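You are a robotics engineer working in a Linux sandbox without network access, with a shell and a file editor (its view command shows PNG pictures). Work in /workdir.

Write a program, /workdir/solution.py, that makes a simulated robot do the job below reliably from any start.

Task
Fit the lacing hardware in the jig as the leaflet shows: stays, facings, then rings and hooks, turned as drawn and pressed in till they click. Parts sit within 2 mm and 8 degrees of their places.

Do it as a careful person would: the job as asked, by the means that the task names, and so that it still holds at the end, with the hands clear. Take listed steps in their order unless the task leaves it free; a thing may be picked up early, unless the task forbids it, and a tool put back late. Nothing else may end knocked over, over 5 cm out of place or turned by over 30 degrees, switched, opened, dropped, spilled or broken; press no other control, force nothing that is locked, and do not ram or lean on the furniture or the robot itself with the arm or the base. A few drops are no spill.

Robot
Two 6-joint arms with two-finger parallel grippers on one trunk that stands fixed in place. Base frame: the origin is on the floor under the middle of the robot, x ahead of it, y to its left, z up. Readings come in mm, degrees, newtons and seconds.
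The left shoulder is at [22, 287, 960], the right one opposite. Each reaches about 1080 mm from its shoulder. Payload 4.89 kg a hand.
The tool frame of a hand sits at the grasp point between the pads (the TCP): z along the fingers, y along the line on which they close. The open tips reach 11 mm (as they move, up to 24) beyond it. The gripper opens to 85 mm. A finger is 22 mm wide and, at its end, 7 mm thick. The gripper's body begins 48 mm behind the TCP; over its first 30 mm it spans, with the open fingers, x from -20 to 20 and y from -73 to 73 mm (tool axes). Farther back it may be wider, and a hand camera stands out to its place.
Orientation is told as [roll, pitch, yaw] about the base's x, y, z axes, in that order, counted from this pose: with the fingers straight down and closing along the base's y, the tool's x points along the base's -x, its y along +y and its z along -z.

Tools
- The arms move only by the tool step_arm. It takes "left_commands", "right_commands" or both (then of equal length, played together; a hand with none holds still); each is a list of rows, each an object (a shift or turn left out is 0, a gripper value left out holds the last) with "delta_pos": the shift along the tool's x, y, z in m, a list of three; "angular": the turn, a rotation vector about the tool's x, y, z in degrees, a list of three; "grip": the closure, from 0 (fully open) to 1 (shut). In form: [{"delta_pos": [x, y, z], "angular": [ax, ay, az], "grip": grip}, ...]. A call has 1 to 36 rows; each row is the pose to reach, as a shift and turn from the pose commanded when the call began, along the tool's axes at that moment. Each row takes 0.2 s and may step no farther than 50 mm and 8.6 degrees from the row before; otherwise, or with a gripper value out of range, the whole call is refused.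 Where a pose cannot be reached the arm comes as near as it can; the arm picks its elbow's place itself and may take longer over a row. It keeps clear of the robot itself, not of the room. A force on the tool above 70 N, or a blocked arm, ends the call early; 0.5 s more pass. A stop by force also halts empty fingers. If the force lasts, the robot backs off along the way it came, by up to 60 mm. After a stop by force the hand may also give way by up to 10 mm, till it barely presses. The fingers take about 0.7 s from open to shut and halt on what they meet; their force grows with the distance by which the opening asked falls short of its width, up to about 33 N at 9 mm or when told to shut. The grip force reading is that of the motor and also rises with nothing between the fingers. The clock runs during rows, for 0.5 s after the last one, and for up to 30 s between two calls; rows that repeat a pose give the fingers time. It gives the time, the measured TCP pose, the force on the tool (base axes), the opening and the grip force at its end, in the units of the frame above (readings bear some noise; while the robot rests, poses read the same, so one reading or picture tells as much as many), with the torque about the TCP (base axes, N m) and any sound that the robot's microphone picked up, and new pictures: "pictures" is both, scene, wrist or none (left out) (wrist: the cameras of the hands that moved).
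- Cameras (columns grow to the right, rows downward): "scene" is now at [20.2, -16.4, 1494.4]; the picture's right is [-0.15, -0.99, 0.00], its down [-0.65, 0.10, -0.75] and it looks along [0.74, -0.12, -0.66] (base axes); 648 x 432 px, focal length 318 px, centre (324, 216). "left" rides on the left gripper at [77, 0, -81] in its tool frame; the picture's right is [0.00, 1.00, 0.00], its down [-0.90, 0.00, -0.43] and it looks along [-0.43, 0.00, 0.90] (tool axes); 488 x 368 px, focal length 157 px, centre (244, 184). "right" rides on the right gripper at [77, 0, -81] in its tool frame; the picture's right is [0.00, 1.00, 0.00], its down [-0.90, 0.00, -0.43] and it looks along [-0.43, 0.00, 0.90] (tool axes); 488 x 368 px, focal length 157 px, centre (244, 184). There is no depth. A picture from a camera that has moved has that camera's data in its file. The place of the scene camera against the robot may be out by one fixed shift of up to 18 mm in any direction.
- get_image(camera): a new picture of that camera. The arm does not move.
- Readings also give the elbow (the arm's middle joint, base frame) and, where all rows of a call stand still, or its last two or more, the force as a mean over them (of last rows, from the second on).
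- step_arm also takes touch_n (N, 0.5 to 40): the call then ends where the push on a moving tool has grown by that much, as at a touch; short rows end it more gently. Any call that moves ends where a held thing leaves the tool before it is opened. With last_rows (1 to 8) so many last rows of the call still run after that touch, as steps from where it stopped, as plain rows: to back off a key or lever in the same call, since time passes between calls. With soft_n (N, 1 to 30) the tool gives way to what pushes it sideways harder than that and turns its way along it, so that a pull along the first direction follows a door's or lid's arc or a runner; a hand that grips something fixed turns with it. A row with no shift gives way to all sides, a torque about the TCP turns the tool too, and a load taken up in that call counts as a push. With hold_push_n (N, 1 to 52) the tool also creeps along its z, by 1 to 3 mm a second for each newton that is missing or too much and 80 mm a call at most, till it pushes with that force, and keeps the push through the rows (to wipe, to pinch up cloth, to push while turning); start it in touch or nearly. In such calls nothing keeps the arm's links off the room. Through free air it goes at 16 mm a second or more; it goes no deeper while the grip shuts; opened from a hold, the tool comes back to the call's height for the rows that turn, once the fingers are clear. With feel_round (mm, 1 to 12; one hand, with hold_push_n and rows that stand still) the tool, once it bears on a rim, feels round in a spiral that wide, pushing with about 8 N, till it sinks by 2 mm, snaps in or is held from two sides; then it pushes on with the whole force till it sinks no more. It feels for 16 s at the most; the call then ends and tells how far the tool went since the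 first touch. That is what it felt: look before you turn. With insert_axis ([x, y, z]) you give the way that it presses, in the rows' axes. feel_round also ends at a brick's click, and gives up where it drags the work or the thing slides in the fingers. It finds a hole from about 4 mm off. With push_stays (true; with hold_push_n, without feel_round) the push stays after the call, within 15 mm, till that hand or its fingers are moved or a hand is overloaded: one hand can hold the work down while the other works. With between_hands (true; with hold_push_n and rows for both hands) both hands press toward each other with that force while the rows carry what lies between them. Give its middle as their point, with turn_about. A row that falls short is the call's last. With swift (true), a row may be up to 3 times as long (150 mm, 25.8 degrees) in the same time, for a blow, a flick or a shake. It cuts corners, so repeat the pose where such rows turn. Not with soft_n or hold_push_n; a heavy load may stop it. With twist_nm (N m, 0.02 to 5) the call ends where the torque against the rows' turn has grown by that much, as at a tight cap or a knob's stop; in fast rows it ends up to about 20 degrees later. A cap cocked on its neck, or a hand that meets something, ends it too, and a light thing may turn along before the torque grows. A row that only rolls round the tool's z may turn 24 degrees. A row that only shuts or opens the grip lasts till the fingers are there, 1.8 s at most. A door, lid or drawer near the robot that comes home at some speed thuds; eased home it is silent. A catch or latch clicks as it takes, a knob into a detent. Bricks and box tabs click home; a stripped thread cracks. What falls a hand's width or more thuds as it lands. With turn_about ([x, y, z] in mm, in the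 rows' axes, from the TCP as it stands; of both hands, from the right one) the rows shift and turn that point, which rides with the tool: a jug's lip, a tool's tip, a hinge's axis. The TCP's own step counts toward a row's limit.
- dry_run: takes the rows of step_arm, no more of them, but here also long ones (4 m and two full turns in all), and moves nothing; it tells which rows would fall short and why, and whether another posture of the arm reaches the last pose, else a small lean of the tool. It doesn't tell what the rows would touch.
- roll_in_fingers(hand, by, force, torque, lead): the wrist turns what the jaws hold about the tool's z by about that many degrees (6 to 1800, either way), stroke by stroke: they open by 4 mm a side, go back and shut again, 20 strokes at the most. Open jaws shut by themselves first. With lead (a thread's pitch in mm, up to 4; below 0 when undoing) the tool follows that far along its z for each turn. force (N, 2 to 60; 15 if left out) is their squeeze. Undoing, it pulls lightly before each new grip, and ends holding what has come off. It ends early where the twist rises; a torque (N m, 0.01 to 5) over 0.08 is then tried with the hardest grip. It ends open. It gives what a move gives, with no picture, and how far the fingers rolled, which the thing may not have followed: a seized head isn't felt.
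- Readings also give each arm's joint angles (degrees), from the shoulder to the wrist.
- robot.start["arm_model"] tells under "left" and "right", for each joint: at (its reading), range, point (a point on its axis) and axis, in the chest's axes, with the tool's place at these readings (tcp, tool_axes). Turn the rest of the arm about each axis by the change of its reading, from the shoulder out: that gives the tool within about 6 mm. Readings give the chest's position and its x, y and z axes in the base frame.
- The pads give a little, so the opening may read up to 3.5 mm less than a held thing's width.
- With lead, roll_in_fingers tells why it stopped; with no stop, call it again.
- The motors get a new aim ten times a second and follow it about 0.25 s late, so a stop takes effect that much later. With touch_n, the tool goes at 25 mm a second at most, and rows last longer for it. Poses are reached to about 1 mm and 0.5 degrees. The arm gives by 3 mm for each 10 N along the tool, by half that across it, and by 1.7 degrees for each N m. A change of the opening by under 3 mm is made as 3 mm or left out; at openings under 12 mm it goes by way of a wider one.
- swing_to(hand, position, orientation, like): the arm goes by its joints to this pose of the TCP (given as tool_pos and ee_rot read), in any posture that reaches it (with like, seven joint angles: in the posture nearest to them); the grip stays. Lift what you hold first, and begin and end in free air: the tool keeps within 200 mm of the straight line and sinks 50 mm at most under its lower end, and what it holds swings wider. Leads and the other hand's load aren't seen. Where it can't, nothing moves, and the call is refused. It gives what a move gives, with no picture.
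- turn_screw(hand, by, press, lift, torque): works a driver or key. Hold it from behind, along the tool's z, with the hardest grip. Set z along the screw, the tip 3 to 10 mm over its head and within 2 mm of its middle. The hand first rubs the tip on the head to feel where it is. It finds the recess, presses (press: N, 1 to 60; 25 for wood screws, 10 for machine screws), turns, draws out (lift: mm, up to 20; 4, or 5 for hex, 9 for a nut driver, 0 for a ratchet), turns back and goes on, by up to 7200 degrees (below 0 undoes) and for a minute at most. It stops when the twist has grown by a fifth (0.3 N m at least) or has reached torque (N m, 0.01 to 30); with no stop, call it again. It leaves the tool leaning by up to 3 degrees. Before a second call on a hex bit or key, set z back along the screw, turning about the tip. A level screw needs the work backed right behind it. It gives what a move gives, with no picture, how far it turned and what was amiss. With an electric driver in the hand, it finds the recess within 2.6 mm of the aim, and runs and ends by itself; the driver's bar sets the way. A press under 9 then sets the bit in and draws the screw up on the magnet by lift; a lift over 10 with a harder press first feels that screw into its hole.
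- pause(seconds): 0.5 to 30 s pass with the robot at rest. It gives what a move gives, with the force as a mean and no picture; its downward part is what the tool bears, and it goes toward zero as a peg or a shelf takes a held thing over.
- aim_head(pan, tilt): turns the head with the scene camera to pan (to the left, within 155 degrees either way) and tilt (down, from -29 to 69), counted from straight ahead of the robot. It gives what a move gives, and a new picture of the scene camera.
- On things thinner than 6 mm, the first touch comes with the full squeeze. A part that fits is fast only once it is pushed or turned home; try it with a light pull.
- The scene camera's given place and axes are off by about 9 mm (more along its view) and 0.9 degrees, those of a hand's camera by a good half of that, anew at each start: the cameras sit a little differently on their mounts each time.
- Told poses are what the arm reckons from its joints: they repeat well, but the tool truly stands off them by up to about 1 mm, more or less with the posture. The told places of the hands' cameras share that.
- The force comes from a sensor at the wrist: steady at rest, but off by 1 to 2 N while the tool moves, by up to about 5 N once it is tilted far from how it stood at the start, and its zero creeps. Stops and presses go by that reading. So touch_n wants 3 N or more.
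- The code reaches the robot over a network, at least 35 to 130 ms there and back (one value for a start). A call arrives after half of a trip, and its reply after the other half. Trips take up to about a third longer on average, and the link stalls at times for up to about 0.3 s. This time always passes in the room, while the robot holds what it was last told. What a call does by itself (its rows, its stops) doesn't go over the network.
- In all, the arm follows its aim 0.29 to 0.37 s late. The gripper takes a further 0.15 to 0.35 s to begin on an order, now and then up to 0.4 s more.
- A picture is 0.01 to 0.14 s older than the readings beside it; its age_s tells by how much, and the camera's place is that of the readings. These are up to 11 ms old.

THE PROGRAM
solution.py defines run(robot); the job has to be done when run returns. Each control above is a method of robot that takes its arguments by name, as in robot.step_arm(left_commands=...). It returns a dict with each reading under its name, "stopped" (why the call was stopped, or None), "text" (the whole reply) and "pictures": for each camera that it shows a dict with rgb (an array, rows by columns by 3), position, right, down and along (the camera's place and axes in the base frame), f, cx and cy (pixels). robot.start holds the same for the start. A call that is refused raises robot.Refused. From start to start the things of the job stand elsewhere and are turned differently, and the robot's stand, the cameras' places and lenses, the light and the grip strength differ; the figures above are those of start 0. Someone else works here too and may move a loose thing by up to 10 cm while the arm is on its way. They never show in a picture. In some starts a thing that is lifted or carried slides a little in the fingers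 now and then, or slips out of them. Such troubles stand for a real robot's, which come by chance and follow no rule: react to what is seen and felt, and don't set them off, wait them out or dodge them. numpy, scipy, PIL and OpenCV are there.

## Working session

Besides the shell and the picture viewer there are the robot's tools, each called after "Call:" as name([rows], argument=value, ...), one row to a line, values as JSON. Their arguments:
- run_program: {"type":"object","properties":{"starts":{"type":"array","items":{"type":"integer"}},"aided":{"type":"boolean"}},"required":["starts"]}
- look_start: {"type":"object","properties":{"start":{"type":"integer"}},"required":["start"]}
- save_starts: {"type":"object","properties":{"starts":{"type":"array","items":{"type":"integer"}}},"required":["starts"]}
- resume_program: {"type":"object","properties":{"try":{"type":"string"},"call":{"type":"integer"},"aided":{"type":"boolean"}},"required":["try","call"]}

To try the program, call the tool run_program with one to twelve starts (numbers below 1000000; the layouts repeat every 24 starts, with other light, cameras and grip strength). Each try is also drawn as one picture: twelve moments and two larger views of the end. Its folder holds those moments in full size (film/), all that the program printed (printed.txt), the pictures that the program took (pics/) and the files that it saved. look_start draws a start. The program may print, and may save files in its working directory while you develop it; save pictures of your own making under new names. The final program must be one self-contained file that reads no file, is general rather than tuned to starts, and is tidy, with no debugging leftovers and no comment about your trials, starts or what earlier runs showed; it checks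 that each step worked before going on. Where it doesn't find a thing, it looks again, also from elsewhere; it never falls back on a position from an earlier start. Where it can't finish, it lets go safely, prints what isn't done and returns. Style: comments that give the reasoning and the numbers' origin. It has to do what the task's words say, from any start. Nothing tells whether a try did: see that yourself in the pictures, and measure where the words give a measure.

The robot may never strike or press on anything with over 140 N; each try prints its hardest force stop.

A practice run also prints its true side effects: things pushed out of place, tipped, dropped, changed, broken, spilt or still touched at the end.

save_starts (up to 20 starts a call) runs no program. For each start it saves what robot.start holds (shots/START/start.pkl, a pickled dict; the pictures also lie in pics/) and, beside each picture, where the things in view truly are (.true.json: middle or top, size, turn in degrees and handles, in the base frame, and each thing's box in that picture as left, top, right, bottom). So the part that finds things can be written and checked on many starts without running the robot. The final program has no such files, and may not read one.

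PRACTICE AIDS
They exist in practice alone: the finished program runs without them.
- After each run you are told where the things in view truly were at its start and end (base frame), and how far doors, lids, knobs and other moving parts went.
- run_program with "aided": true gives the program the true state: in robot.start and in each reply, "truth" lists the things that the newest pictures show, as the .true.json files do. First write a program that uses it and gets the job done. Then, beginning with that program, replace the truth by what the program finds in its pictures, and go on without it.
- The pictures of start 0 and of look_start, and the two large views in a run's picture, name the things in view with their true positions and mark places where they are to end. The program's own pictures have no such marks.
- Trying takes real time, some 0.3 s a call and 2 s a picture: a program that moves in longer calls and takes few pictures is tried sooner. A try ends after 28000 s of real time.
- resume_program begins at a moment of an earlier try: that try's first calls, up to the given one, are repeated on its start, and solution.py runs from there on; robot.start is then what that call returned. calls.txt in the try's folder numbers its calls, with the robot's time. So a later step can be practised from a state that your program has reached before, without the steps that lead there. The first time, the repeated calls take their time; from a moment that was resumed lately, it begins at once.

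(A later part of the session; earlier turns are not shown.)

```bash
cd /workdir && cat src/b_hand.py src/z_run.py src/dev.py
```

```text
# ------------------------------------------------------------------ moving and looking

FREE = 25  # gap in transit: more than the tallest loose part (21 mm) can take up
BERTH = 8  # gap to what is no part of the job: more than the arm's model is out


class Hand:
    """One arm. Its methods take and give poses in the board frame."""

    def __init__(self, job, name):
        self.job, self.name = job, name
        self.mirror = np.array([1, 1 if name == "left" else -1, 1])
        self.board = rigid()  # the board in the base frame, as this arm reckons it
        self.mount = CAMERA
        self.aim = self.home = self.reading  # rows count from the commanded pose
        self.opening = 85

    def read(self, what):
        return self.job.reply[f"{self.name}_{what}"]

    @property
    def reading(self):
        roll, pitch, yaw = self.read("ee_rot")
        return shift(self.read("tool_pos")) @ turn(Z * yaw) @ turn(Y * pitch) @ turn(X * roll) @ DOWN

    @property
    def pose(self):
        return inv(self.board) @ self.aim

    @property
    def measured(self):
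        return inv(self.board) @ self.reading

    def outward(self, point):
        """The compass angle from this arm's shoulder to a point."""
        way = point - carry(inv(self.board), SHOULDER * self.mirror)
        return np.degrees(np.arctan2(way[1], way[0]))

    def reaches(self, poses, slack=0):
        """Keeps off the stretched elbow (817 mm), the straight wrist and the joints' stops."""
        stretch, bend, swing, roll = posture(self.mirror, self.board @ poses)
        return ((stretch < 803 + slack) & (stretch > 250) & (bend > -50) & (bend < 255)
                & (abs(swing - 90) < 65 + slack) & (abs(roll) < 168 + slack / 3))

    def spare(self, poses, balls, margin=FREE, solids=SOLIDS, berth=BERTH):
        """By how much balls on the tool, and the arm, miss solids beyond a margin and other work beyond a berth."""
        arm = carry(inv(self.board), arm_balls(self.mirror, self.board @ poses))
        centres = np.concatenate([carry(poses, balls[:, :3]), arm], -2)
        gaps = np.minimum(box_gap(centres, solids) - margin, other_work_gap(centres) - berth)
        return (gaps - np.r_[balls[:, 3], [65] * arm.shape[-2]]).min(-1)

    def line(self, start, end, stride=45):
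        """Poses from start (left out) to end, no farther apart than a row may step."""
        start, end = self.board @ start, self.board @ end
        way, turning = end[:3, 3] - start[:3, 3], turn_of(inv(start) @ end)
        roll, last_roll = posture(self.mirror, np.array([start, end]))[3]
        count = int(max(norm(way) / stride, norm(turning) / 8)) + 1
        while True:
            part = np.arange(1, count + 1)[:, None] / count
            if norm(turning) < 30 and abs(last_roll - roll) < 90:
                poses = shift(part * way) @ start @ turn(part * turning)
            else:  # the last joint cannot wrap round, so a wide turn follows its angle
                along = unit(start[:3, 2] * (1 - part) + end[:3, 2] * part)
                poses = rolled_pose(self.mirror, start[:3, 3] + part * way, along,
                                    roll + part[:, 0] * (last_roll - roll))
            steps = inv(np.concatenate([[start], poses[:-1]])) @ poses
            if norm(turn_of(steps), axis=1).max() < 8.4:
                return list(inv(self.board) @ poses)
            count += 1

    def play(self, poses, again=True, **options):
        """Runs through poses; tells whether the call was ended early by a touch."""
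        feeling = "touch_n" in options or "hold_push_n" in options
        for start in range(0, len(poses), 36):
            aims = self.board @ np.array(poses[start:start + 36])
            rows = [{"delta_pos": list(step[:3, 3] / 1000), "angular": list(turn_of(step)),
                     "grip": 1 - self.opening / 85} for step in inv(self.aim) @ aims]
            last = start + 36 >= len(poses)
            given = {key: value for key, value in options.items() if last or key != "pictures"}
            try:
                self.job.reply = self.job.robot.step_arm(**{self.name + "_commands": rows}, **given)
            except self.job.robot.Refused as refusal:
                raise Trouble(f"the {self.name} arm refused a move: {refusal}") from None
            self.job.listen()
            stopped = self.job.reply["stopped"] or ""
            if stopped or "hold_push_n" in options:
                self.aim = self.reading
                if "left the tool" in stopped:
                    raise Trouble(f"something slipped out of the {self.name} hand")
                if not feeling:
                    raise Trouble(f"the {self.name} arm was stopped: {stopped}")
                self.aim[:3, :3] = aims[norm(aims[:, :3, 3] - self.aim[:3, 3], axis=1).argmin(), :3, :3]
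                return True
            self.aim = aims[-1]
            miss = inv(self.aim) @ self.reading
            far, load = norm(miss[:3, 3]), norm(self.read("force"))
            if far < 4 + .3 * load and norm(turn_of(miss)) < 2.5:  # the arm gives by 0.3 mm a newton
                # The arm lands within 0.5 mm of its aim, by chance. A share of each
                # miss keeps our record of the aim from drifting, without chasing that.
                if load < 4 and not (feeling and far > 1.5):
                    self.aim = self.aim @ twist(.3 * np.r_[turn_of(miss), miss[:3, 3]])
                continue
            self.aim = self.reading
            if not again or far > 25:  # from farther off, the straight way may not be clear
                raise Trouble(f"the {self.name} arm fell short of a pose")
            self.play(self.line(self.pose, inv(self.board) @ aims[-1]), False, **given)
        return False

    def move(self, *stations, stride=45, rest=0, **options):
        """Straight lines through the stations; rest rows let the arm settle."""
        poses = [self.pose]
        for station in stations:
            poses += self.line(poses[-1], station, stride)
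        return self.play(poses[1:] + poses[-1:] * rest, **options)

    def lifted(self, stations, load):
        """The way through some stations with each pose lifted just enough to keep clear, or None."""
        balls, margin, solids, stride = hand_balls(self.opening, True), FREE, SOLIDS, 35
        if load is not None:  # what may slip is carried slowly, and only just over the parts that we know
            balls = np.vstack([balls, np.c_[load, np.ones(len(load))]])
            margin, solids, stride = 9, [*self.job.solids, *(part.box for part in self.job.parts)], 15
        poses = [self.pose]
        for station in stations:
            poses += self.line(poses[-1], station, stride)
        poses, rows = np.array(poses), np.arange(len(poses))
        slope = 8 * np.maximum(abs(rows - rows[:, None]) - 1, 0)  # rise a row early: the arm cuts corners
        # From a start that is too near other work or at the end of its reach, the arm has three rows to recover.
        berth = np.minimum(self.spare(poses[0], balls, 0, [], 0) + 5 * rows[:, None], BERTH)
        for step in range(9):
            lack = -self.spare(poses, balls, margin, solids, berth)
            if lack.max() < 1:
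                return poses if self.reaches(poses, 12 + 9 * (rows < 3)).all() else None
            lift = np.where(lack > 0, lack + 2 * step ** 2, 0)  # to get over a wall takes more than the lack
            poses = shift(Z * (lift - slope).max(1)[:, None]) @ poses
        return None

    def travel(self, end, load=None, **options):
        """Goes to a pose by a clear way; load is some points of a held thing, in the tool frame.

        Where the straight way fails, or would swing a load high, the hand rolls with its fingers pointing
        down. Far out they must lean outward for that, or the hand must come nearer to the shoulder.
        """
        self.job.make_way_for(self)
        ends = self.board @ np.array([self.pose, end])
        out = unit((ends[:, :3, 3] - SHOULDER * self.mirror) * (1, 1, 0))
        roll, ways = posture(self.mirror, ends)[3], []
        for lean, back in ((None, 0), (0, 0), (.5, 0), (1, 0), (.5, 120), (0, 250)):
            via = [] if lean is None else inv(self.board) @ rolled_pose(
                self.mirror, ends[:, :3, 3] - back * out, unit(lean * out - Z), roll)
            poses = self.lifted([*via, end], load)
            if poses is not None:
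                ways.append((poses[:, 2, 3].max() + len(poses) / 2 + back, poses))
            if ways and load is None:
                break
        if not ways:
            raise Trouble(f"the {self.name} arm finds no clear way")
        poses = min(ways, key=first)[1]
        self.move(poses[0], *poses, end, **options)

    def creep(self, end, touch=4):
        """A slow move that ends at a touch, slowest toward its end. It also lands more truly than a fast one."""
        back, left = self.pose[:3, 3] - end[:3, 3], [0, 0]
        while left[-1] < norm(back):
            left.append(left[-1] + np.clip(left[-1] / 3, .5, 2))
        return self.play([shift(unit(back) * far) @ end for far in left[-2::-1]], touch_n=touch)

    def press(self, force, rows=2, **options):
        """Presses down with a force: plumb while it feels round, else along the fingers."""
        if options:
            options["insert_axis"] = list(-self.pose[2, :3])
        self.play([self.pose] * rows, hold_push_n=force, **options)

    def gap_to(self, pose):
        return norm(self.measured[:3, 3] - pose[:3, 3])

    def grip(self, width, **options):
        """Opens or shuts the fingers where they are; gives the opening that they reach."""
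        self.opening = width
        self.play([self.pose], **options)
        return self.read("width")

    def pinch(self):
        """Takes hold of a small part; gives the opening.

        The full squeeze twists it into a steady hold while it still lies on the ground. Then the grip eases to
        4 mm less than the part (15 N), for under the full 33 N a part that slides shoots across the bench.
        """
        return self.grip(max(self.grip(0) - 4, 0))

    def holds_something(self):
        return self.read("width") > self.opening + 1.2

    def view(self):
        """The picture that came with the last reply."""
        return View(self.job.reply["pictures"][self.name], self.measured @ self.mount, self.measured)

    def look(self, pose=None):
        if pose is None:
            self.play([self.pose], pictures="wrist")
        else:
            self.travel(pose, rest=2, pictures="wrist")
        return self.view()

    def lookouts(self, target, distance, spots):
        """Free poses from which the camera has the target in sight at one of the spots."""
        out = self.outward(target)
        leans = [(0, 0)] + [(lean, side) for lean in (18, 35) for side in (0, -55, 55, -110, 110)] + [(50, 0)]
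        tools = np.array([turn(-lean * heading(out + side + 90)) @ turn(Z * (out + spin)) @ DOWN
                          for lean, side in leans for spin in (0, -45, 45, -90, 90, -135, 135)])
        cameras = tools @ self.mount
        rays = carry(rigid(cameras[:, :3, :3]), unit(np.array(spots, float)))
        reach = distance * np.array([1, 1.2, 1.45, 1.75, 2.2])[:, None, None, None]
        eyes = target - reach * rays
        poses = (shift(eyes - cameras[:, None, :3, 3]) @ tools[:, None]).reshape(-1, 4, 4)
        eyes = eyes.reshape(-1, 3)
        good = self.reaches(poses) & (angle(eyes - target, Z) < 56)
        poses, eyes = poses[good], eyes[good]
        sight = target + unit(eyes - target)[:, None] * np.arange(4, 64, 4)[:, None]
        good = (self.spare(poses, hand_balls(self.opening, True)) > 0) & (box_gap(sight, SOLIDS).min(1) > 2)
        return poses[good], eyes[good]

    def effort(self, poses):
        """About how many rows it takes to get to each pose."""
        roll = posture(self.mirror, self.board @ poses)[3] - posture(self.mirror, self.aim)[3]
        turning = np.hypot(roll, angle(poses[..., :3, 2], self.pose[:3, 2]))
        return np.maximum(turning / 8, norm(poses[..., :3, 3] - self.pose[:3, 3], axis=-1) / 45)

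    def overhead(self, target, distance, points):
        """The handiest pose for a picture straight down on a target that shows some points, and its cost."""
        poses, eyes = self.lookouts(target, distance, [(0, -.45, 1)])
        local = carry(inv(poses @ self.mount), points)
        aside, down = np.moveaxis(local[..., :2] / local[..., 2:], -1, 0)
        hidden = (abs(aside) > 1.45) | (down < -1.1) | (down > .07)
        costs = angle(eyes - target, Z) + norm(eyes - target, axis=1) / 3 + self.effort(poses) + 60 * hidden.mean(1)
        return (costs.min(), poses[costs.argmin()]) if len(poses) else (np.inf, None)

    def look_at(self, target, distance, others=()):
        """A close picture of a point, from as far as may be from the other views' sides."""
        spots = grid((-.8, -.4, 0, .4, .8), (-.6, -.25), [1])
        poses, eyes = self.lookouts(target, distance, spots)
        if not len(poses):
            raise Trouble(f"the {self.name} camera cannot get near")
        apart = np.min([angle(eyes - target, view.eye - target) for view in others]
                       or [60 - angle(eyes - target, Z)], 0)
        worth = np.minimum(apart, 60) - 45 * norm(eyes - target, axis=1) / distance - 1.2 * self.effort(poses)
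        return self.look(poses[worth.argmax()])

    def calibrate(self, target):
        """Finds the board and the camera's true seat, from holes seen with the wrist turned about."""
        holes = np.vstack([TRAY_HOLES, jig_holes(-1, JIG_FLOOR), jig_holes(1, JIG_FLOOR)])
        out, views, self.mount = self.outward(target), [], CAMERA
        # The turn grows by steps, so that each picture's holes are near where the ones before it put them.
        for lean, spin, distance in ((10, 0, 220), (10, 0, 140), (45, 0, 100), (20, 45, 130), (35, 80, 110),
                                     (0, 80, 140), (0, -80, 140), (35, -80, 110)):
            poses, eyes = self.lookouts(target, distance, [(0, -.45, 1)])
            if not len(poses):
                raise Trouble(f"the {self.name} camera cannot get above the board")
            wish = turn(-lean * heading(out + 90)) @ turn(Z * (out + spin)) @ DOWN
            view = self.look(poses[(norm(turn_of(inv(wish) @ poses), axis=1)
                                    + norm(eyes - target, axis=1) / 5).argmin()])
            if not views:  # the head camera leaves the board 40 mm in doubt, more than a hole's pitch
                self.board = self.board @ match_board(view, 60, np.arange(-6, 7, 2))[1]
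            views.append((view, self.reading))
            for reach in (8, 3):
                count, scatter = self.fit_mount(views, holes, reach)
        if count < 50 or scatter > .5:
            raise Trouble(f"the {self.name} camera's pictures do not agree with the board")

    def fit_mount(self, views, holes, reach):
        def place(board, mount):
            for view, tool in views:
                view.pose = inv(board) @ tool @ mount

        def misses(x):
            place(board @ twist(x[:6]), CAMERA @ twist(x[6:]))
            seen = [(view.pixels(holes[k]) - pixels).ravel() for (view, _), (k, pixels) in zip(views, found)]
            return np.concatenate(seen)

        # The board lies level; the camera sits within about 6 mm and 0.6 degrees of its told place.
        doubt = np.array([.05, .05, 5, 30, 30, 10, .6, .6, .6, 6, 6, 6])
        board = shift(self.board[:3, 3]) @ turn(Z * turn_of(self.board)[2])
        place(self.board, self.mount)
        found = [find_holes(view, holes, reach) for view, _ in views]
        x = np.zeros(12)
        for scale in (2, .3):
            x = least_squares(lambda x: np.r_[misses(x), .2 * x / doubt], x, loss="soft_l1", f_scale=scale).x
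        self.board, self.mount = board @ twist(x[:6]), CAMERA @ twist(x[6:])
        left = abs(misses(x))
        return len(left) // 2, np.median(left) if len(left) else np.inf


def run(robot):
    job = Job(robot)
    try:
        job.work()
    except Trouble as trouble:
        print(f"Cannot go on: {trouble}.")
    job.leave()
    missing = [strip.name for strip in job.strips if strip not in job.laid]
    missing += [seat.shape.name for seat in job.seats if seat not in job.fitted]
    print(f"Not fitted: {', '.join(missing)}." if missing else "The strips are in, and all rings and hooks have clicked.")


# ---- dev only
import pickle as _pk, time as _tm, os as _os, functools as _ft, traceback as _tb, resource as _rs
np.set_printoptions(precision=1, suppress=True, linewidth=220)
_N = [0]
TAG = ['']; LIMIT = [4800]
START = int(_os.getcwd().split('start')[-1]) if 'start' in _os.getcwd() else 0
_log = open('log.txt', 'w')
_print = print
def print(*a): _print(*a, file=_log, flush=True)
_view = Hand.view
def _saved_view(self):
    v = _view(self); _N[0] += 1
    r = {k: x for k, x in self.job.reply.items() if k not in ('pictures', 'text')}
    _pk.dump(dict(png=cv2.imencode('.png', v.rgb)[1], f=v.f, cx=v.centre[0] + .5, cy=v.centre[1] + .5, pose=v.pose, tool=v.tool, board=self.board,
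                  mount=self.mount, hand=self.name, read=r, tag=TAG[0], opening=self.opening), open(f'v{_N[0]:03d}.pkl', 'wb'))
    v.n = _N[0]
    return v
Hand.view = _saved_view
def six(T): return np.r_[turn_of(T), T[:3, 3]]
def say(job, *a): print(f"[{job.reply['time']:.0f} v{_N[0]} c{job.robot.calls}]", *a)
def show(h, t=''):
    r = h.job.reply
    say(h.job, t, h.measured[:3, 3], 'F', h.read('force'), 'w', h.read('width'), r['stopped'] and r['stopped'].split('): ')[-1][:24] or '',
          {k[-11:]: v for k, v in r.items() if not k.startswith(('left', 'right', 'chest', 'head', 'time', 'text', 'pictures', 'truth', 'stopped'))} or '')
def truth(job, hand=None):
    B = inv((hand or job.busy).board)
    return [dict(o, at=carry(B, np.array(o['centre'], float))) for o in job.reply.get('truth') or []]
def true_at(job, p, r=12):
    return [(o['name'][:3], o['at'], o['yaw'], o['tilt']) for o in truth(job) if norm(o['at'] - p) < r]
def desc(p): return p and f"{p.shape.name[:3]} {p.middle} yaw {bearing(p.pose[:3, 0]):.0f} t{angle(p.pose[:3, 2], Z):.0f}{' HOLE' if p.hole() is not None else ''}"
def wdesc(w):
    d = {k: (round(float(v), 1)) for k, v in vars(w).items() if np.ndim(v) == 0}
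    return f"pick {angle(w.tool[:3, 2], -Z):.0f} " + ' '.join(f'{k} {v:g}' for k, v in d.items())
class Counted:
    def __init__(self, robot): self.r, self.calls, self.start, self.Refused = robot, 0, robot.start, robot.Refused
    def __getattr__(self, n):
        f = getattr(self.r, n)
        def g(**k):
            self.calls += 1; r = f(**k)
            if r.get('time', 0) > LIMIT[0]: raise RuntimeError('time limit')
            odd = [x for x in r if 'leant' in x or 'short' in x]
            if odd: print('ODD', self.calls, odd)
            return r
        return g
def wrap(cls, name, before=None, after=None):
    f = getattr(cls, name)
    def g(self, *a, **k):
        if before: before(self, *a, **k)
        r = f(self, *a, **k)
        if after: after(self, r, *a, **k)
        return r
    setattr(cls, name, g)
_rec = recognise
LAST = [None]
def recognise(views, point, others, reach, count):
    r = _rec(views, point, others, reach, count); LAST[0] = (len(views), round(r[1], 2)); return r
wrap(Job, 'inspect', after=lambda j, r, p: say(j, 'inspect', p, '->', desc(r), LAST[0], true_at(j, r.middle if r else p)))
wrap(Job, 'survey', after=lambda j, r: say(j, 'SURVEY', len(j.parts), '; '.join(desc(p) for p in j.loose)))
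wrap(Job, 'attempt', before=lambda j, h, w, act, *d: say(j, 'DO', act.__name__ if act.__name__ != 'g' else 'fit', h.name, wdesc(w)))
wrap(Job, 'take', after=lambda j, r, h, w, *a: say(j, '  took', h.read('width'), 'at', six(inv(w.tool) @ j.source)[3:], 'ask', round(h.opening, 1), 'N', h.read('grasp_force')))
wrap(Job, 'find_strip', after=lambda j, r, s: say(j, 'strip', s.name, turn_of(s.pose), s.miss().ravel(), [(o['yaw'], o['tilt']) for o in truth(j) if s.kind in o['name'] and norm(o['at'] - s.points.mean(0)) < 20]))
wrap(Job, 'held_pose', after=lambda j, r, h, s, held, reach: say(j, '  held', six(inv(held) @ r)))
wrap(Job, 'fill', before=lambda j, s: (save_state(j, f'seat{len(j.fitted)}.pkl'), say(j, 'SEAT', len(j.fitted), s.shape.name)))
wrap(Job, 'press', after=lambda j, r, s, f: say(j, 'PRESSED', f, j.clicked))
wrap(Job, 'prepare', after=lambda j, r: (save_state(j, 'cal.pkl'), [print(h.name, six(h.board), six(inv(CAMERA) @ h.mount)) for h in j.hands]))
wrap(Job, 'look_round', after=lambda j, r: say(j, 'ROUND', six(r), len(j.parts), desc(j.loose[-1]) if j.loose else ''))
wrap(Job, 'faults', after=lambda j, r: say(j, 'FAULTS', j.latched, [p.pose[:2, 3] for p in r]))
wrap(Hand, 'grip', after=lambda h, r, w, **k: GRIPS and say(h.job, '    grip', w, r, h.read('grasp_force')))
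GRIPS = False
wrap(Job, 'let_go', before=lambda j, h, *a: show(h, '  let go'))
wrap(Hand, 'press', after=lambda h, r, *a, **k: show(h, f'  press {a} {k.get("feel_round", "")}'))
wrap(Hand, 'play', before=lambda h, poses, again=True, **k: again or h.job.clicked or print('MISS', h.name, h.pose[:3, 3], poses[-1][:3, 3], turn_of(inv(h.pose) @ poses[-1]), np.array(posture(h.mirror, h.board @ poses[-1])), h.read('joint angles')))
def _carried(j, r, h, way, part, least, over):
    p = Part(part.shape, h.measured @ inv(way.tool) @ part.pose)
    say(j, '  hover', desc(p), true_at(j, p.middle, 20))
wrap(Job, 'carry_part', after=_carried)
SHAPES = {s.name: s for s in (RING, BLACK, SILVER)}
def save_state(job, name):
    d = {k: v for k, v in job.__dict__.items() if k not in ('left', 'right', 'hands', 'busy', 'robot', 'reply', 'seats', 'loose', 'fitted', 'strips', 'laid')}
    st = dict(job=d, busy=job.busy and job.busy.name, hands=[{k: v for k, v in h.__dict__.items() if k != 'job'} for h in job.hands],
              loose=[(p.shape.name, p.pose) for p in job.loose], fitted=len(job.fitted), strips=[s.pose for s in job.strips], laid=len(job.laid), calls=job.robot.calls)
    _pk.dump(st, open(name, 'wb'))
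def load_state(robot, name):
    job = Job(Counted(robot)); st = _pk.load(open(name, 'rb'))
    job.__dict__.update(st['job'])
    for h, d in zip(job.hands, st['hands']): h.__dict__.update(d)
    job.busy = st['busy'] and getattr(job, st['busy'])
    job.loose = [Part(SHAPES[n], p) for n, p in st['loose']]; job.fitted = job.seats[:st['fitted']]
    for s, p in zip(job.strips, st['strips']): s.pose = p
    job.laid = job.strips[:st['laid']]
    if st['laid'] == 4: job.solids[-4:, 1, 2] = 26, 26, 29, 29
    job.latched = st['fitted']
    job.lost_at = None
    return job
def guarded(job, f):
    t0 = _tm.time()
    try: f()
    except Exception: print(_tb.format_exc())
    msg = f"END fitted {len(job.fitted)} laid {len(job.laid)} sim {job.reply['time']:.0f} real {_tm.time() - t0:.0f} cpu {_tm.process_time():.0f} mem {_rs.getrusage(0).ru_maxrss // 1024}"
    print(msg); _print(msg)
```

```bash
cd /workdir && cat src/c_parts.py src/d_find.py src/d_strip.py
```

```text
# ------------------------------------------------------------------ rings and hooks
# Part frame: origin where the pin leaves the plate, z up when fitted, y toward the loop
# or the hook's back wall. The shapes were fitted to close pictures of the parts.

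PIN = 9


def lump(half_width, y0, y1, z0, z1, radii, x=0):
    """Surface points and normals of a box with edges rounded by radii along x, y, z."""
    low, high, radii = np.array([x - half_width, y0, z0]), np.array([x + half_width, y1, z1]), np.array(radii)
    points = np.stack(np.meshgrid(*(np.linspace(a, b, int((b - a) / .25) + 2) for a, b in zip(low, high))), -1)
    points = points[((points == low) | (points == high)).any(-1)]
    core = np.clip(points, low + radii, high - radii)
    out = unit((points - core) / radii)
    return np.hstack([core + radii * out, unit(out / radii)])


def plate(half_width, nose, back):
    return [lump(half_width, nose, back, 0, 2.4, (4, 4, .2)), lump(half_width, nose + 4, back, 0, 2.4, (.4, .4, .4)),
            lump(1.6, -1.6, 1.6, -PIN, 0, (1.6, 1.6, 4)), lump(1.6, -1.6, 1.6, -5, .5, (1.6, 1.6, .2))]


def hook(half_width, tongue, top):
    return plate(half_width, -8.1, 8.4) + [
        lump(tongue, 6, 8.4, 1, top, (.6, .6, .6)),  # back wall
        lump(tongue, -5, 8.4, top - 2.4, top, (.6, .6, .6)),  # tongue
        lump(2.9, -6.3, -.5, 1.2, 3.6, (2.9, 2.9, 1.2))]  # dome


def ring():
    bow = [(x, y, y) for x, y, _ in heading(np.linspace(0, 180, 36)) * 7.5 + 11.65 * Y]
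    return plate(5.7, -8, 8.2) + [
        lump(5.5, 3.3, 9.6, 1, 7.4, (2, 2, 2)),  # barrel
        lump(4.7, -7.1, 2.3, 0, 4.7, (4.7, 4.7, 2.35))] + [  # dome, then the loop's wire
        lump(1, a - 1, b + 1, 3.1, 5.1, (1, 1, 1), x) for x, a, b in bow + [(-7.5, 7.3, 11.65), (7.5, 7.3, 11.65)]]


def strokes(image, spread, floor):
    """An image's edges as complex numbers of twice their angle, so that light on dark
    counts like dark on light. Their strength is taken against that of the edges nearby."""
    slope = cv2.Sobel(image, -1, 1, 0, scale=1 / 8) + 1j * cv2.Sobel(image, -1, 0, 1, scale=1 / 8)
    twice = (slope ** 2).sum(2)
    strength = np.sqrt(abs(twice))
    return twice / (strength + 1e-6) / (cv2.GaussianBlur(strength, (0, 0), spread) + floor)


def pairs(field):
    return np.stack([field.real, field.imag], -1).astype(np.float32)


def yellow(rgb):
    return (rgb[..., 1] - rgb[..., 2]) / (rgb[..., 1] + 5)


def facing(along):
    """Frames whose z runs along the given directions."""
    right = unit(np.cross(along, (.01, .02, 1)))
    return np.stack([right, np.cross(unit(along), right), unit(along)], -1)


class Patch:
    """A piece of a view, redrawn on the x-y plane of a frame, and its edges."""

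    CELL, HALF = .5, 80  # mm a pixel, and pixels from the middle to the border

    def __init__(self, view, frame, neighbours=(), half=(HALF, HALF), cell=CELL):
        self.camera, self.cell, half = rigid(frame[:3, :3], view.eye), cell, np.array(half, int)
        origin = carry(inv(self.camera), frame[:3, 3])
        self.distance, self.centre = origin[2], half - origin[:2] / cell
        points = carry(frame, plane(*(np.arange(-n, n + 1) * cell for n in half), 0).swapaxes(0, 1))
        self.rgb = cv2.remap(view.rgb.astype(np.float32), view.pixels(points).astype(np.float32), None,
                             cv2.INTER_CUBIC, borderMode=cv2.BORDER_REPLICATE).clip(0, 255)
        light = np.log(cv2.GaussianBlur(self.rgb, (0, 0), .6) + 12)
        grey = light.mean(2, keepdims=True)
        # Colour weighs three times: shadows have none, so it tells a part from its shadow.
        edges = strokes(np.dstack([grey, 1.5 * (light - grey)]), 3, .03)
        taken = np.zeros(edges.shape, np.uint8)  # edges that a known neighbour accounts for
        for other in neighbours:
            u, v = np.rint(self.pixels(carry(other.pose, other.shape.points))).clip(0, 2 * half).astype(int).T
            taken[v, u] = 1
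        self.edges = pairs(edges * view.shows(points, 1, anywhere=True) * (1 - cv2.dilate(taken, None)))

    def pixels(self, points):
        local = (points - self.camera[:3, 3]) @ self.camera[:3, :3]
        return self.centre + local[..., :2] / local[..., 2:] * self.distance / self.cell


def close_up(view, point, neighbours=()):
    """What a camera aimed straight at a point would see round it."""
    return Patch(view, rigid(facing(point - view.eye), point), neighbours)


class Shape:
    """A kind of part: its surface, and its outlines from all sides."""

    SIDES, SPINS = 300, 30  # both about 12 degrees apart

    def __init__(self, name, lumps, sure, grips):
        self.name, self.sure, self.grips, cloud = name, sure, grips, np.vstack(lumps)
        cloud = cloud[np.unique(np.rint(cloud[:, :3] / .25), axis=0, return_index=True)[1]]
        self.points, self.normals = cloud[:, :3].astype(np.float32), cloud[:, 3:].astype(np.float32)
        self.low, self.high = self.points.min(0), self.points.max(0)
        self.sparse = self.points[np.unique(np.rint(self.points / 1.3), axis=0, return_index=True)[1]]
        self.middle = (self.low + self.high) / 2
        self.half = int(norm(self.points - self.middle, axis=1).max()) + 2
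        k = np.arange(self.SIDES) + .5  # a Fibonacci spiral spreads the sides evenly
        up = 1 - 2 * k / self.SIDES
        self.sides = facing(heading(137.508 * k) * np.sqrt(1 - up ** 2)[:, None] + up[:, None] * Z)
        self.outlines = None

    def draw(self, seen, distance):
        """Edges and depths of the part at a pose in a camera's frame, and where that drawing is centred."""
        # Each point fills its whole cell, which would fatten the part by 0.2 mm all round.
        points, normals = carry(seen, self.points - .2 * self.normals), self.normals @ seen[:3, :3].T
        order = np.flatnonzero(dot(points, normals) < .2 * distance)
        order = order[np.argsort(-points[order, 2])]
        points, middle, half = points[order], carry(seen, self.middle), 2 * self.half + 4
        corner = np.rint(middle[:2] / middle[2] * distance / Patch.CELL) - half
        u, v = (np.rint(points[:, :2] / points[:, 2:] * distance / Patch.CELL) - corner).clip(0, 2 * half).astype(int).T
        image = np.zeros((2 * half + 1, 2 * half + 1, 4), np.float32)
        image[v, u] = np.c_[normals[order], points[:, 2]]
        solid = image[..., 3:] > 0
        depth = np.where(solid, image[..., 3:], middle[2] + 25).astype(np.float32)
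        soft = cv2.GaussianBlur(np.dstack([.5 * image[..., :3], solid, depth / 25]).astype(np.float32), (0, 0), .8)
        return strokes(soft, 3, .12), cv2.erode(depth, np.ones((5, 5))), corner, solid[..., 0]

    def edges(self, pose, patch, count=300):
        """Points of the part that make edges in a patch, and the strokes that they should meet there."""
        seen = inv(patch.camera) @ pose
        field, depth, corner, _ = self.draw(seen, patch.distance)
        v, u = np.nonzero(abs(field) > .55)
        v, u = v[::len(v) // count + 1], u[::len(u) // count + 1]
        rays = np.c_[(np.c_[u, v] + corner) * Patch.CELL / patch.distance, np.ones(len(u))]
        weight = np.sqrt((abs(field) > .55).sum()) / len(u)
        return carry(inv(seen), rays * depth[v, u][:, None]), pairs(field[v, u]) * weight

    def colour(self, pose, patches):
        """How yellow the part is at a pose, and how bright against what is round it in the view that glints least."""
        inside = carry(pose, self.sparse[self.sparse[:, 2] > 0] * .8)
        seen = [lookup(patch.rgb, patch.pixels(inside)) for patch in patches]
        return (np.mean([np.median(yellow(rgb)) for rgb in seen]),
                min(np.percentile(rgb.mean(1), 75) / np.percentile(patch.rgb.mean(2), 75)
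                    for rgb, patch in zip(seen, patches)))

    def coarse(self, field):
        return cv2.GaussianBlur(field, (0, 0), 1.4)[::2, ::2]

    def guesses(self, patches, point, reach, count):
        """Poses within reach (mm) of a point whose outlines best meet the edges in all patches."""
        if self.outlines is None:
            drawn = [self.draw(shift(Z * 80) @ rigid(side.T) @ shift(-self.middle), 80)[0] for side in self.sides]
            self.outlines = unit(np.array([self.coarse(pairs(field))[2:-2, 2:-2].ravel() for field in drawn]))
        spins = np.arange(self.SPINS) * 360 / self.SPINS
        turns = (turn(spins[:, None] * Z)[:, None, :3, :3] @ self.sides.swapaxes(1, 2)).reshape(-1, 3, 3)
        steps = np.arange(-reach, reach + .1, 1.25)
        places = point + grid(steps, steps, steps)
        places = places[norm(places - point, axis=1) <= reach]
        tables, size, half = [], 2 * self.half + 1, self.half + reach
        for patch in patches:
            # Spin the picture instead of the outlines; one product then tries all sides at all shifts.
            table = np.empty((self.SPINS, self.SIDES, (2 * reach + 1) ** 2), np.float32)
            for k, spin in enumerate(spins):
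                warp = cv2.getRotationMatrix2D((Patch.HALF,) * 2, spin, 1)
                warp[:, 2] += 2 * half - Patch.HALF
                field = self.coarse(cv2.warpAffine(patch.edges, warp, (4 * half + 1,) * 2))
                field = pairs((field @ (1, 1j)) * np.exp(-2j * np.radians(spin)))
                windows = np.lib.stride_tricks.sliding_window_view(field, (size, size, 2))
                table[k] = self.outlines @ windows.reshape(-1, size * size * 2).T
            seen = patch.camera[:3, :3].T @ turns
            side = cKDTree(self.sides[:, :, 2]).query(seen[:, 2])[1]
            rest = seen @ self.sides[side]
            spin = np.rint(np.arctan2(rest[:, 1, 0], rest[:, 0, 0]) / 2 / np.pi * self.SPINS).astype(int) % self.SPINS
            spot = (patch.pixels(places) - Patch.HALF) @ (1, 1j) * Patch.CELL * np.exp(-1j * np.radians(spins))[:, None]
            u, v = np.moveaxis(np.rint(pairs(spot)).clip(-reach, reach).astype(int) + reach, -1, 0)
            tables.append((table[spin, side], spin, v * (2 * reach + 1) + u))
        hopeful = np.argsort(-sum(table.max(1) for table, _, _ in tables))[:1200]
        scores = sum(np.take_along_axis(table[hopeful], spot[spin[hopeful]], 1) for table, spin, spot in tables)
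        poses = (rigid(turns[hopeful], places[scores.argmax(1)]) @ shift(-self.middle))[np.argsort(-scores.max(1))]
        kept = []
        while len(poses) and len(kept) < count:
            kept.append(poses[0])
            poses = poses[norm(turn_of(inv(poses[0]) @ poses), axis=1) > 24]
        return kept

    def settle(self, patches, pose, shares, doubt=(4, 4, 4, .7, .7, .7)):
        """Moves a pose to where its edges meet the pictures' best; gives the score and the pose."""
        for share in shares:
            edges = [self.edges(pose, patch) for patch in patches]
            pose = climb(lambda poses: agreement(patches, edges, poses), pose, self.middle, share * np.array(doubt))
        return agreement(patches, [self.edges(pose, patch) for patch in patches], pose[None])[0], pose


def agreement(patches, edges, poses):
    return np.mean([(lookup(patch.edges, patch.pixels(carry(poses, points))) * wanted).sum((1, 2))
                    for patch, (points, wanted) in zip(patches, edges)], 0)


def climb(score, pose, middle, doubt, rounds=6, tries=60):
    """Seeks the best pose nearby: tries some at random, and draws the next ones like the best fifth."""
    chance, mean = np.random.default_rng(0), np.zeros(6)
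    for _ in range(rounds):
        steps = chance.normal(size=(tries // 2, 6)) * doubt
        steps = mean + np.vstack([steps, -steps])
        best = steps[np.argsort(-score(pose @ shift(middle) @ twist(steps) @ shift(-middle)))[:tries // 5]]
        doubt = .3 * doubt + .7 * np.sqrt(((best - mean) ** 2).mean(0))
        mean = best.mean(0)
    return pose @ shift(middle) @ twist(mean) @ shift(-middle)


# With each shape: the score that lies between those of real parts and of other busy spots, and its sure
# grips: the axis, the points that the pads touch and a cost. Flat faces hold best; on its round loop a
# ring can flip over. The first two grips are near enough to the pin to press it in.
RING = Shape("ring", ring(), 19, [(X, [(-5.9, -.7, 1.6), (5.9, .3, 1.6)], 0),
                                  (Y, [(0, -8.3, 1.6), (0, 20.4, 4.1)], 20),
                                  (X, [(-8.7, 9.8, 4.1), (8.7, 9.8, 4.1)], 20)])
BLACK = Shape("black hook", hook(6.8, 4.7, 11.7), 17,
              [(Y, [(0, -8.3, 1.6), (0, 8.5, 1.6)], 0), (X, [(-7, 0, 1.6), (7, 4, 1.6)], 4)])
SILVER = Shape("silver hook", hook(5.7, 3.3, 9.8), 13,
               [(Y, [(0, -8.3, 1.6), (0, 8.5, 1.6)], 0), (X, [(-6, 0, 1.6), (6, 4, 1.6)], 4)])
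# The leaflet: from TOE on, four rings, the black locking hook and three silver speed hooks.
ROW = [RING] * 4 + [BLACK] + [SILVER] * 3


class Part:
    def __init__(self, shape, pose):
        self.shape, self.pose = shape, pose

    @property
    def middle(self):
        return carry(self.pose, self.shape.middle)

    @property
    def points(self):
        return carry(self.pose, self.shape.sparse)

    @property
    def box(self):
        return np.array([self.points.min(0), self.points.max(0)])

    def hole(self):
        """The hole of the tray that the part stands in, if any."""
        apart = norm(TRAY_HOLES - self.pose[:3, 3], axis=1)
        return TRAY_HOLES[apart.argmin()] if apart.min() < 2.5 and angle(self.pose[:3, 2], Z) < 12 else None

    def askew(self):
        """If the part is stuck aslant in a hole of the tray: the same part, upright."""
        apart = norm(TRAY_HOLES - carry(self.pose, -4 * Z), axis=1)
        if apart.min() < 3.5 and 10 < angle(self.pose[:3, 2], Z) < 35:
            return Part(self.shape, shift(TRAY_HOLES[apart.argmin()]) @ turn(Z * bearing(self.pose[:3, 0])))
        return None

    def rests(self):
        """A real part lies neither in other work, deep in a fixture nor high in the air. Its pin may be in a hole."""
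        if box_gap(self.middle, KEEP_OUT) < 0:
            return False
        pin = carry(self.pose, -6 * Z)
        in_hole = norm((HOLES - pin)[:, :2], axis=1).min() < 3.5
        return -2.5 < box_gap(self.points[self.shape.sparse[:, 2] > (0 if in_hole else -PIN)], SOLIDS).min() < 8


HOLES = np.vstack([TRAY_HOLES] + [jig_holes(side, JIG_FLOOR) for side in (-1, 1)])


def surface(points):
    """The height of the fixtures under each point."""
    inside = ((points[..., None, :2] > SOLIDS[:, 0, :2]) & (points[..., None, :2] < SOLIDS[:, 1, :2])).all(-1)
    return (inside * SOLIDS[:, 1, 2]).max(-1)


def clarity(view, points, border=6):
    """From 0 to 1, how well a view shows points: from near by, and from above."""
    sight = view.eye - points
    return (view.shows(points, border) * np.clip((58 - angle(sight, Z)) / 25, 0, 1)
            * np.clip((260 - norm(sight, axis=-1)) / 140, 0, 1))


def busy_map(views, holes):
    """Spots over the bench, and how much the views show edges of mixed directions there.

    The fixtures' edges are straight and shadows are soft, so this singles out small parts.
    """
    spots = plane(np.arange(-140, 240, 2.), np.arange(-500, 370, 2.), 0)
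    spots[..., 2] = surface(spots) + 6
    total, weight = 0, 1e-3
    for view in views:
        light = np.log(cv2.GaussianBlur(view.rgb.astype(np.float32), (0, 0), .7) + 12)
        twice = ((cv2.Sobel(light, -1, 1, 0) + 1j * cv2.Sobel(light, -1, 0, 1)) ** 2).mean(2)
        edges = pairs(twice / (abs(twice) + .16))
        for hole in holes[find_holes(view, holes, 2)[0]]:
            rim = view.pixels(hole + HOLE_RIM * heading(np.arange(0, 360, 30)))
            cv2.fillConvexPoly(edges, np.rint(rim).astype(np.int32), 0)
        busy = cv2.GaussianBlur(norm(edges, axis=2), (0, 0), 5) - norm(cv2.GaussianBlur(edges, (0, 0), 5), axis=2)
        clear = clarity(view, spots)
        total, weight = total + clear * view.sample(spots, busy), weight + clear
    return spots, total / weight * (weight > .15)


def best_views(views, point, count):
    """The clearest views of a point, from different sides."""
    worth, chosen = np.array([clarity(view, point, 15) for view in views]), []
    while len(chosen) < count and worth.max() > .05:
        chosen.append(views[worth.argmax()])
        worth *= [min(angle(view.eye - point, chosen[-1].eye - point) / 35, 1) for view in views]
    return chosen


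def recognise(views, point, others, reach, count):
    """The part near a point, if there is one, and its score's lead over other turns of it."""
    neighbours = [other for other in others if norm(other.middle - point) < 50]
    patches = [close_up(view, point, neighbours) for view in views]
    # Brass reads about 0.6 on this scale, wood 0.3 to 0.45, steel and the bench 0.
    brass = np.mean([(yellow(patch.rgb[55:-55, 55:-55]) > .5).mean() for patch in patches]) > .03
    for shapes in [[RING]] * int(brass) + [[SILVER, BLACK]]:
        found = []
        for shape in shapes:
            fits = [shape.settle(patches, pose, [1.5]) for pose in shape.guesses(patches, point, reach, count)]
            fits = [shape.settle(patches, pose, [1, .5]) for _, pose in sorted(fits, key=first)[count // 2:]]
            fits = [(score, pose) for score, pose in fits if Part(shape, pose).rests()]
            if fits:
                score, pose = max(fits, key=first)
                rivals = [rival for rival, other in fits if norm(turn_of(inv(pose) @ other)) > 30]
                tint, shine = shape.colour(pose, patches)
                if score > shape.sure and (tint > .35 if shape is RING else tint < .18):
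                    # The black hook is the larger, with more edges to score with. It must win by the
                    # more, the brighter the thing is: black shines about 0.2, silver about 0.6.
                    handicap = .8 + shine if shape is BLACK else 1
                    found.append((score / handicap, score / max(rivals + [shape.sure]), Part(shape, pose)))
        if found:
            _, lead, part = max(found, key=first)
            hole = part.hole()
            if hole is not None:  # the hole leaves nothing open but the part's turn and a little play
                upright = shift(hole) @ turn(Z * bearing(part.pose[:3, 0]))
                part.pose = part.shape.settle(patches, upright, [1, .5], (0, 0, 2, .2, .2, 0))[1]
            return part, lead
    return None, 0


# ------------------------------------------------------------------ stays and facings
# Strip frame: origin on the top face, amid the holes, on the line of the first four.

class Strip:
    def __init__(self, kind, side):
        self.kind, self.side, self.thick = kind, side, STRIPS[kind]["thick"]
        self.name = f"{'near' if side < 0 else 'far'} {kind}"
        self.pose = shift((side * STRIPS[kind]["rack_x"], RACK_Y, RACK_TOP + self.thick))
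        # The first strip's place on the rack is free for all, and within reach of both arms.
        self.relay = shift((-STRIPS["stay"]["rack_x"], RACK_Y, RACK_TOP + self.thick))
        self.seat = shift((side * ROW_X, 0, STRIPS[kind]["seat"] + self.thick))
        self.holes = row_holes(side)
        corners = np.c_[STRIP_OUTLINE * (side, 1), np.zeros(len(STRIP_OUTLINE))]
        sides = np.roll(corners, -1, 0) - corners
        outline = [(corner + way * share, np.cross(Z, unit(way))) for corner, way in zip(corners, sides)
                   for share in np.arange(1, norm(way), 2) / norm(way)]
        rims = [(hole + 2.1 * way, way) for hole in self.holes for way in heading(np.arange(0, 360, 20))]
        self.rim, normals = np.array(outline + rims).swapaxes(0, 1)
        self.strokes = pairs((normals @ (1, 1j, 0)) ** 2) / len(normals)

    @property
    def points(self):
        return carry(self.pose, self.rim)

    def edges_at(self, y):
        """The strip's two long edges at a place along it."""
        outer, inner = STRIP_OUTLINE[8:1:-1], STRIP_OUTLINE[11:]
        return np.array([(self.side * np.interp(y, edge[:, 1], edge[:, 0]), y, 0) for edge in (inner, outer)])

    def search(self, view, guesses, reach, cell):
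        """The best match of outline and holes within reach (mm) of any of the guessed poses."""
        half = np.rint(np.array([40, 110]) / cell).astype(int)
        drawn = np.zeros((*(2 * half[::-1] + 1), 2), np.float32)
        u, v = (np.rint(self.rim[:, :2] / cell).astype(int) + half).T
        np.add.at(drawn, (v, u), self.strokes)
        drawn, margin, found = cv2.GaussianBlur(drawn, (0, 0), .7), int(reach / cell), []
        for guess in guesses:
            patch = Patch(view, guess, half=half + margin, cell=cell)
            fit = cv2.matchTemplate(patch.edges, drawn, cv2.TM_CCORR)
            v, u = np.unravel_index(fit.argmax(), fit.shape)
            pose = guess @ shift(cell * np.array([u - margin, v - margin, 0]))
            found.append((fit.max() * self.has_colour(view, pose), pose))
        return max(found, key=first)

    def has_colour(self, view, pose):
        """Red over green is about 0.35 on leather, 0.2 on wood and under 0.1 on a stay."""
        points = carry(pose, self.holes + (self.side * 7, 0, 0))
        red, green, _ = np.median(view.sample(points), 0) + 1
        return 1 - green / red > .24 if self.kind == "facing" else 1 - green / red < .14

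    def settle(self, views, pose, doubt):
        """Moves a pose within its doubt to where the edges meet best; gives the score and the pose."""
        for cell, share in ((1.5, 1), (1, .5), (.5, .25), (.5, .12)):
            patches = [Patch(view, pose, half=(55 / cell, 125 / cell), cell=cell) for view in views]
            edges = [(self.rim, self.strokes)] * len(views)
            pose = climb(lambda poses: agreement(patches, edges, poses), pose, np.zeros(3), share * np.array(doubt))
        shown = np.mean([view.shows(carry(pose, self.rim), anywhere=True) for view in views])
        return agreement(patches, edges, pose[None])[0] / max(shown, .4), pose

    def rest(self, pose):
        """Takes a seen pose. Its height is only good to 1 mm, so on the rack the rack's own is better."""
        rack = RACK_TOP + self.thick
        if abs(carry(pose, self.holes)[:, 2] - rack).max() < 2.2:
            pose = shift((*pose[:2, 3], rack)) @ turn(Z * bearing(pose[:3, 0]))
        self.pose = pose

    def fall(self, pose):
        """Takes the pose that it should have come to lie in, had it slipped from the fingers at the given one."""
        self.pose = shift(Z * (surface(carry(pose, self.rim)).max() + self.thick - pose[2, 3])) @ pose

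    def seated(self):
        """An end that rides on the jig's rim is seen 0.6 mm higher still, as all heights are."""
        miss, rim = self.miss(), JIG_RIM + self.thick - self.seat[2, 3]
        return abs(miss[:, :2]).max() < 1.3 and miss[:, 2].max() < .6 + rim / 2

    def miss(self):
        """How far the end holes lie from their places in the jig."""
        return carry(self.pose, self.holes[[0, -1]]) - carry(self.seat, self.holes[[0, -1]])
```

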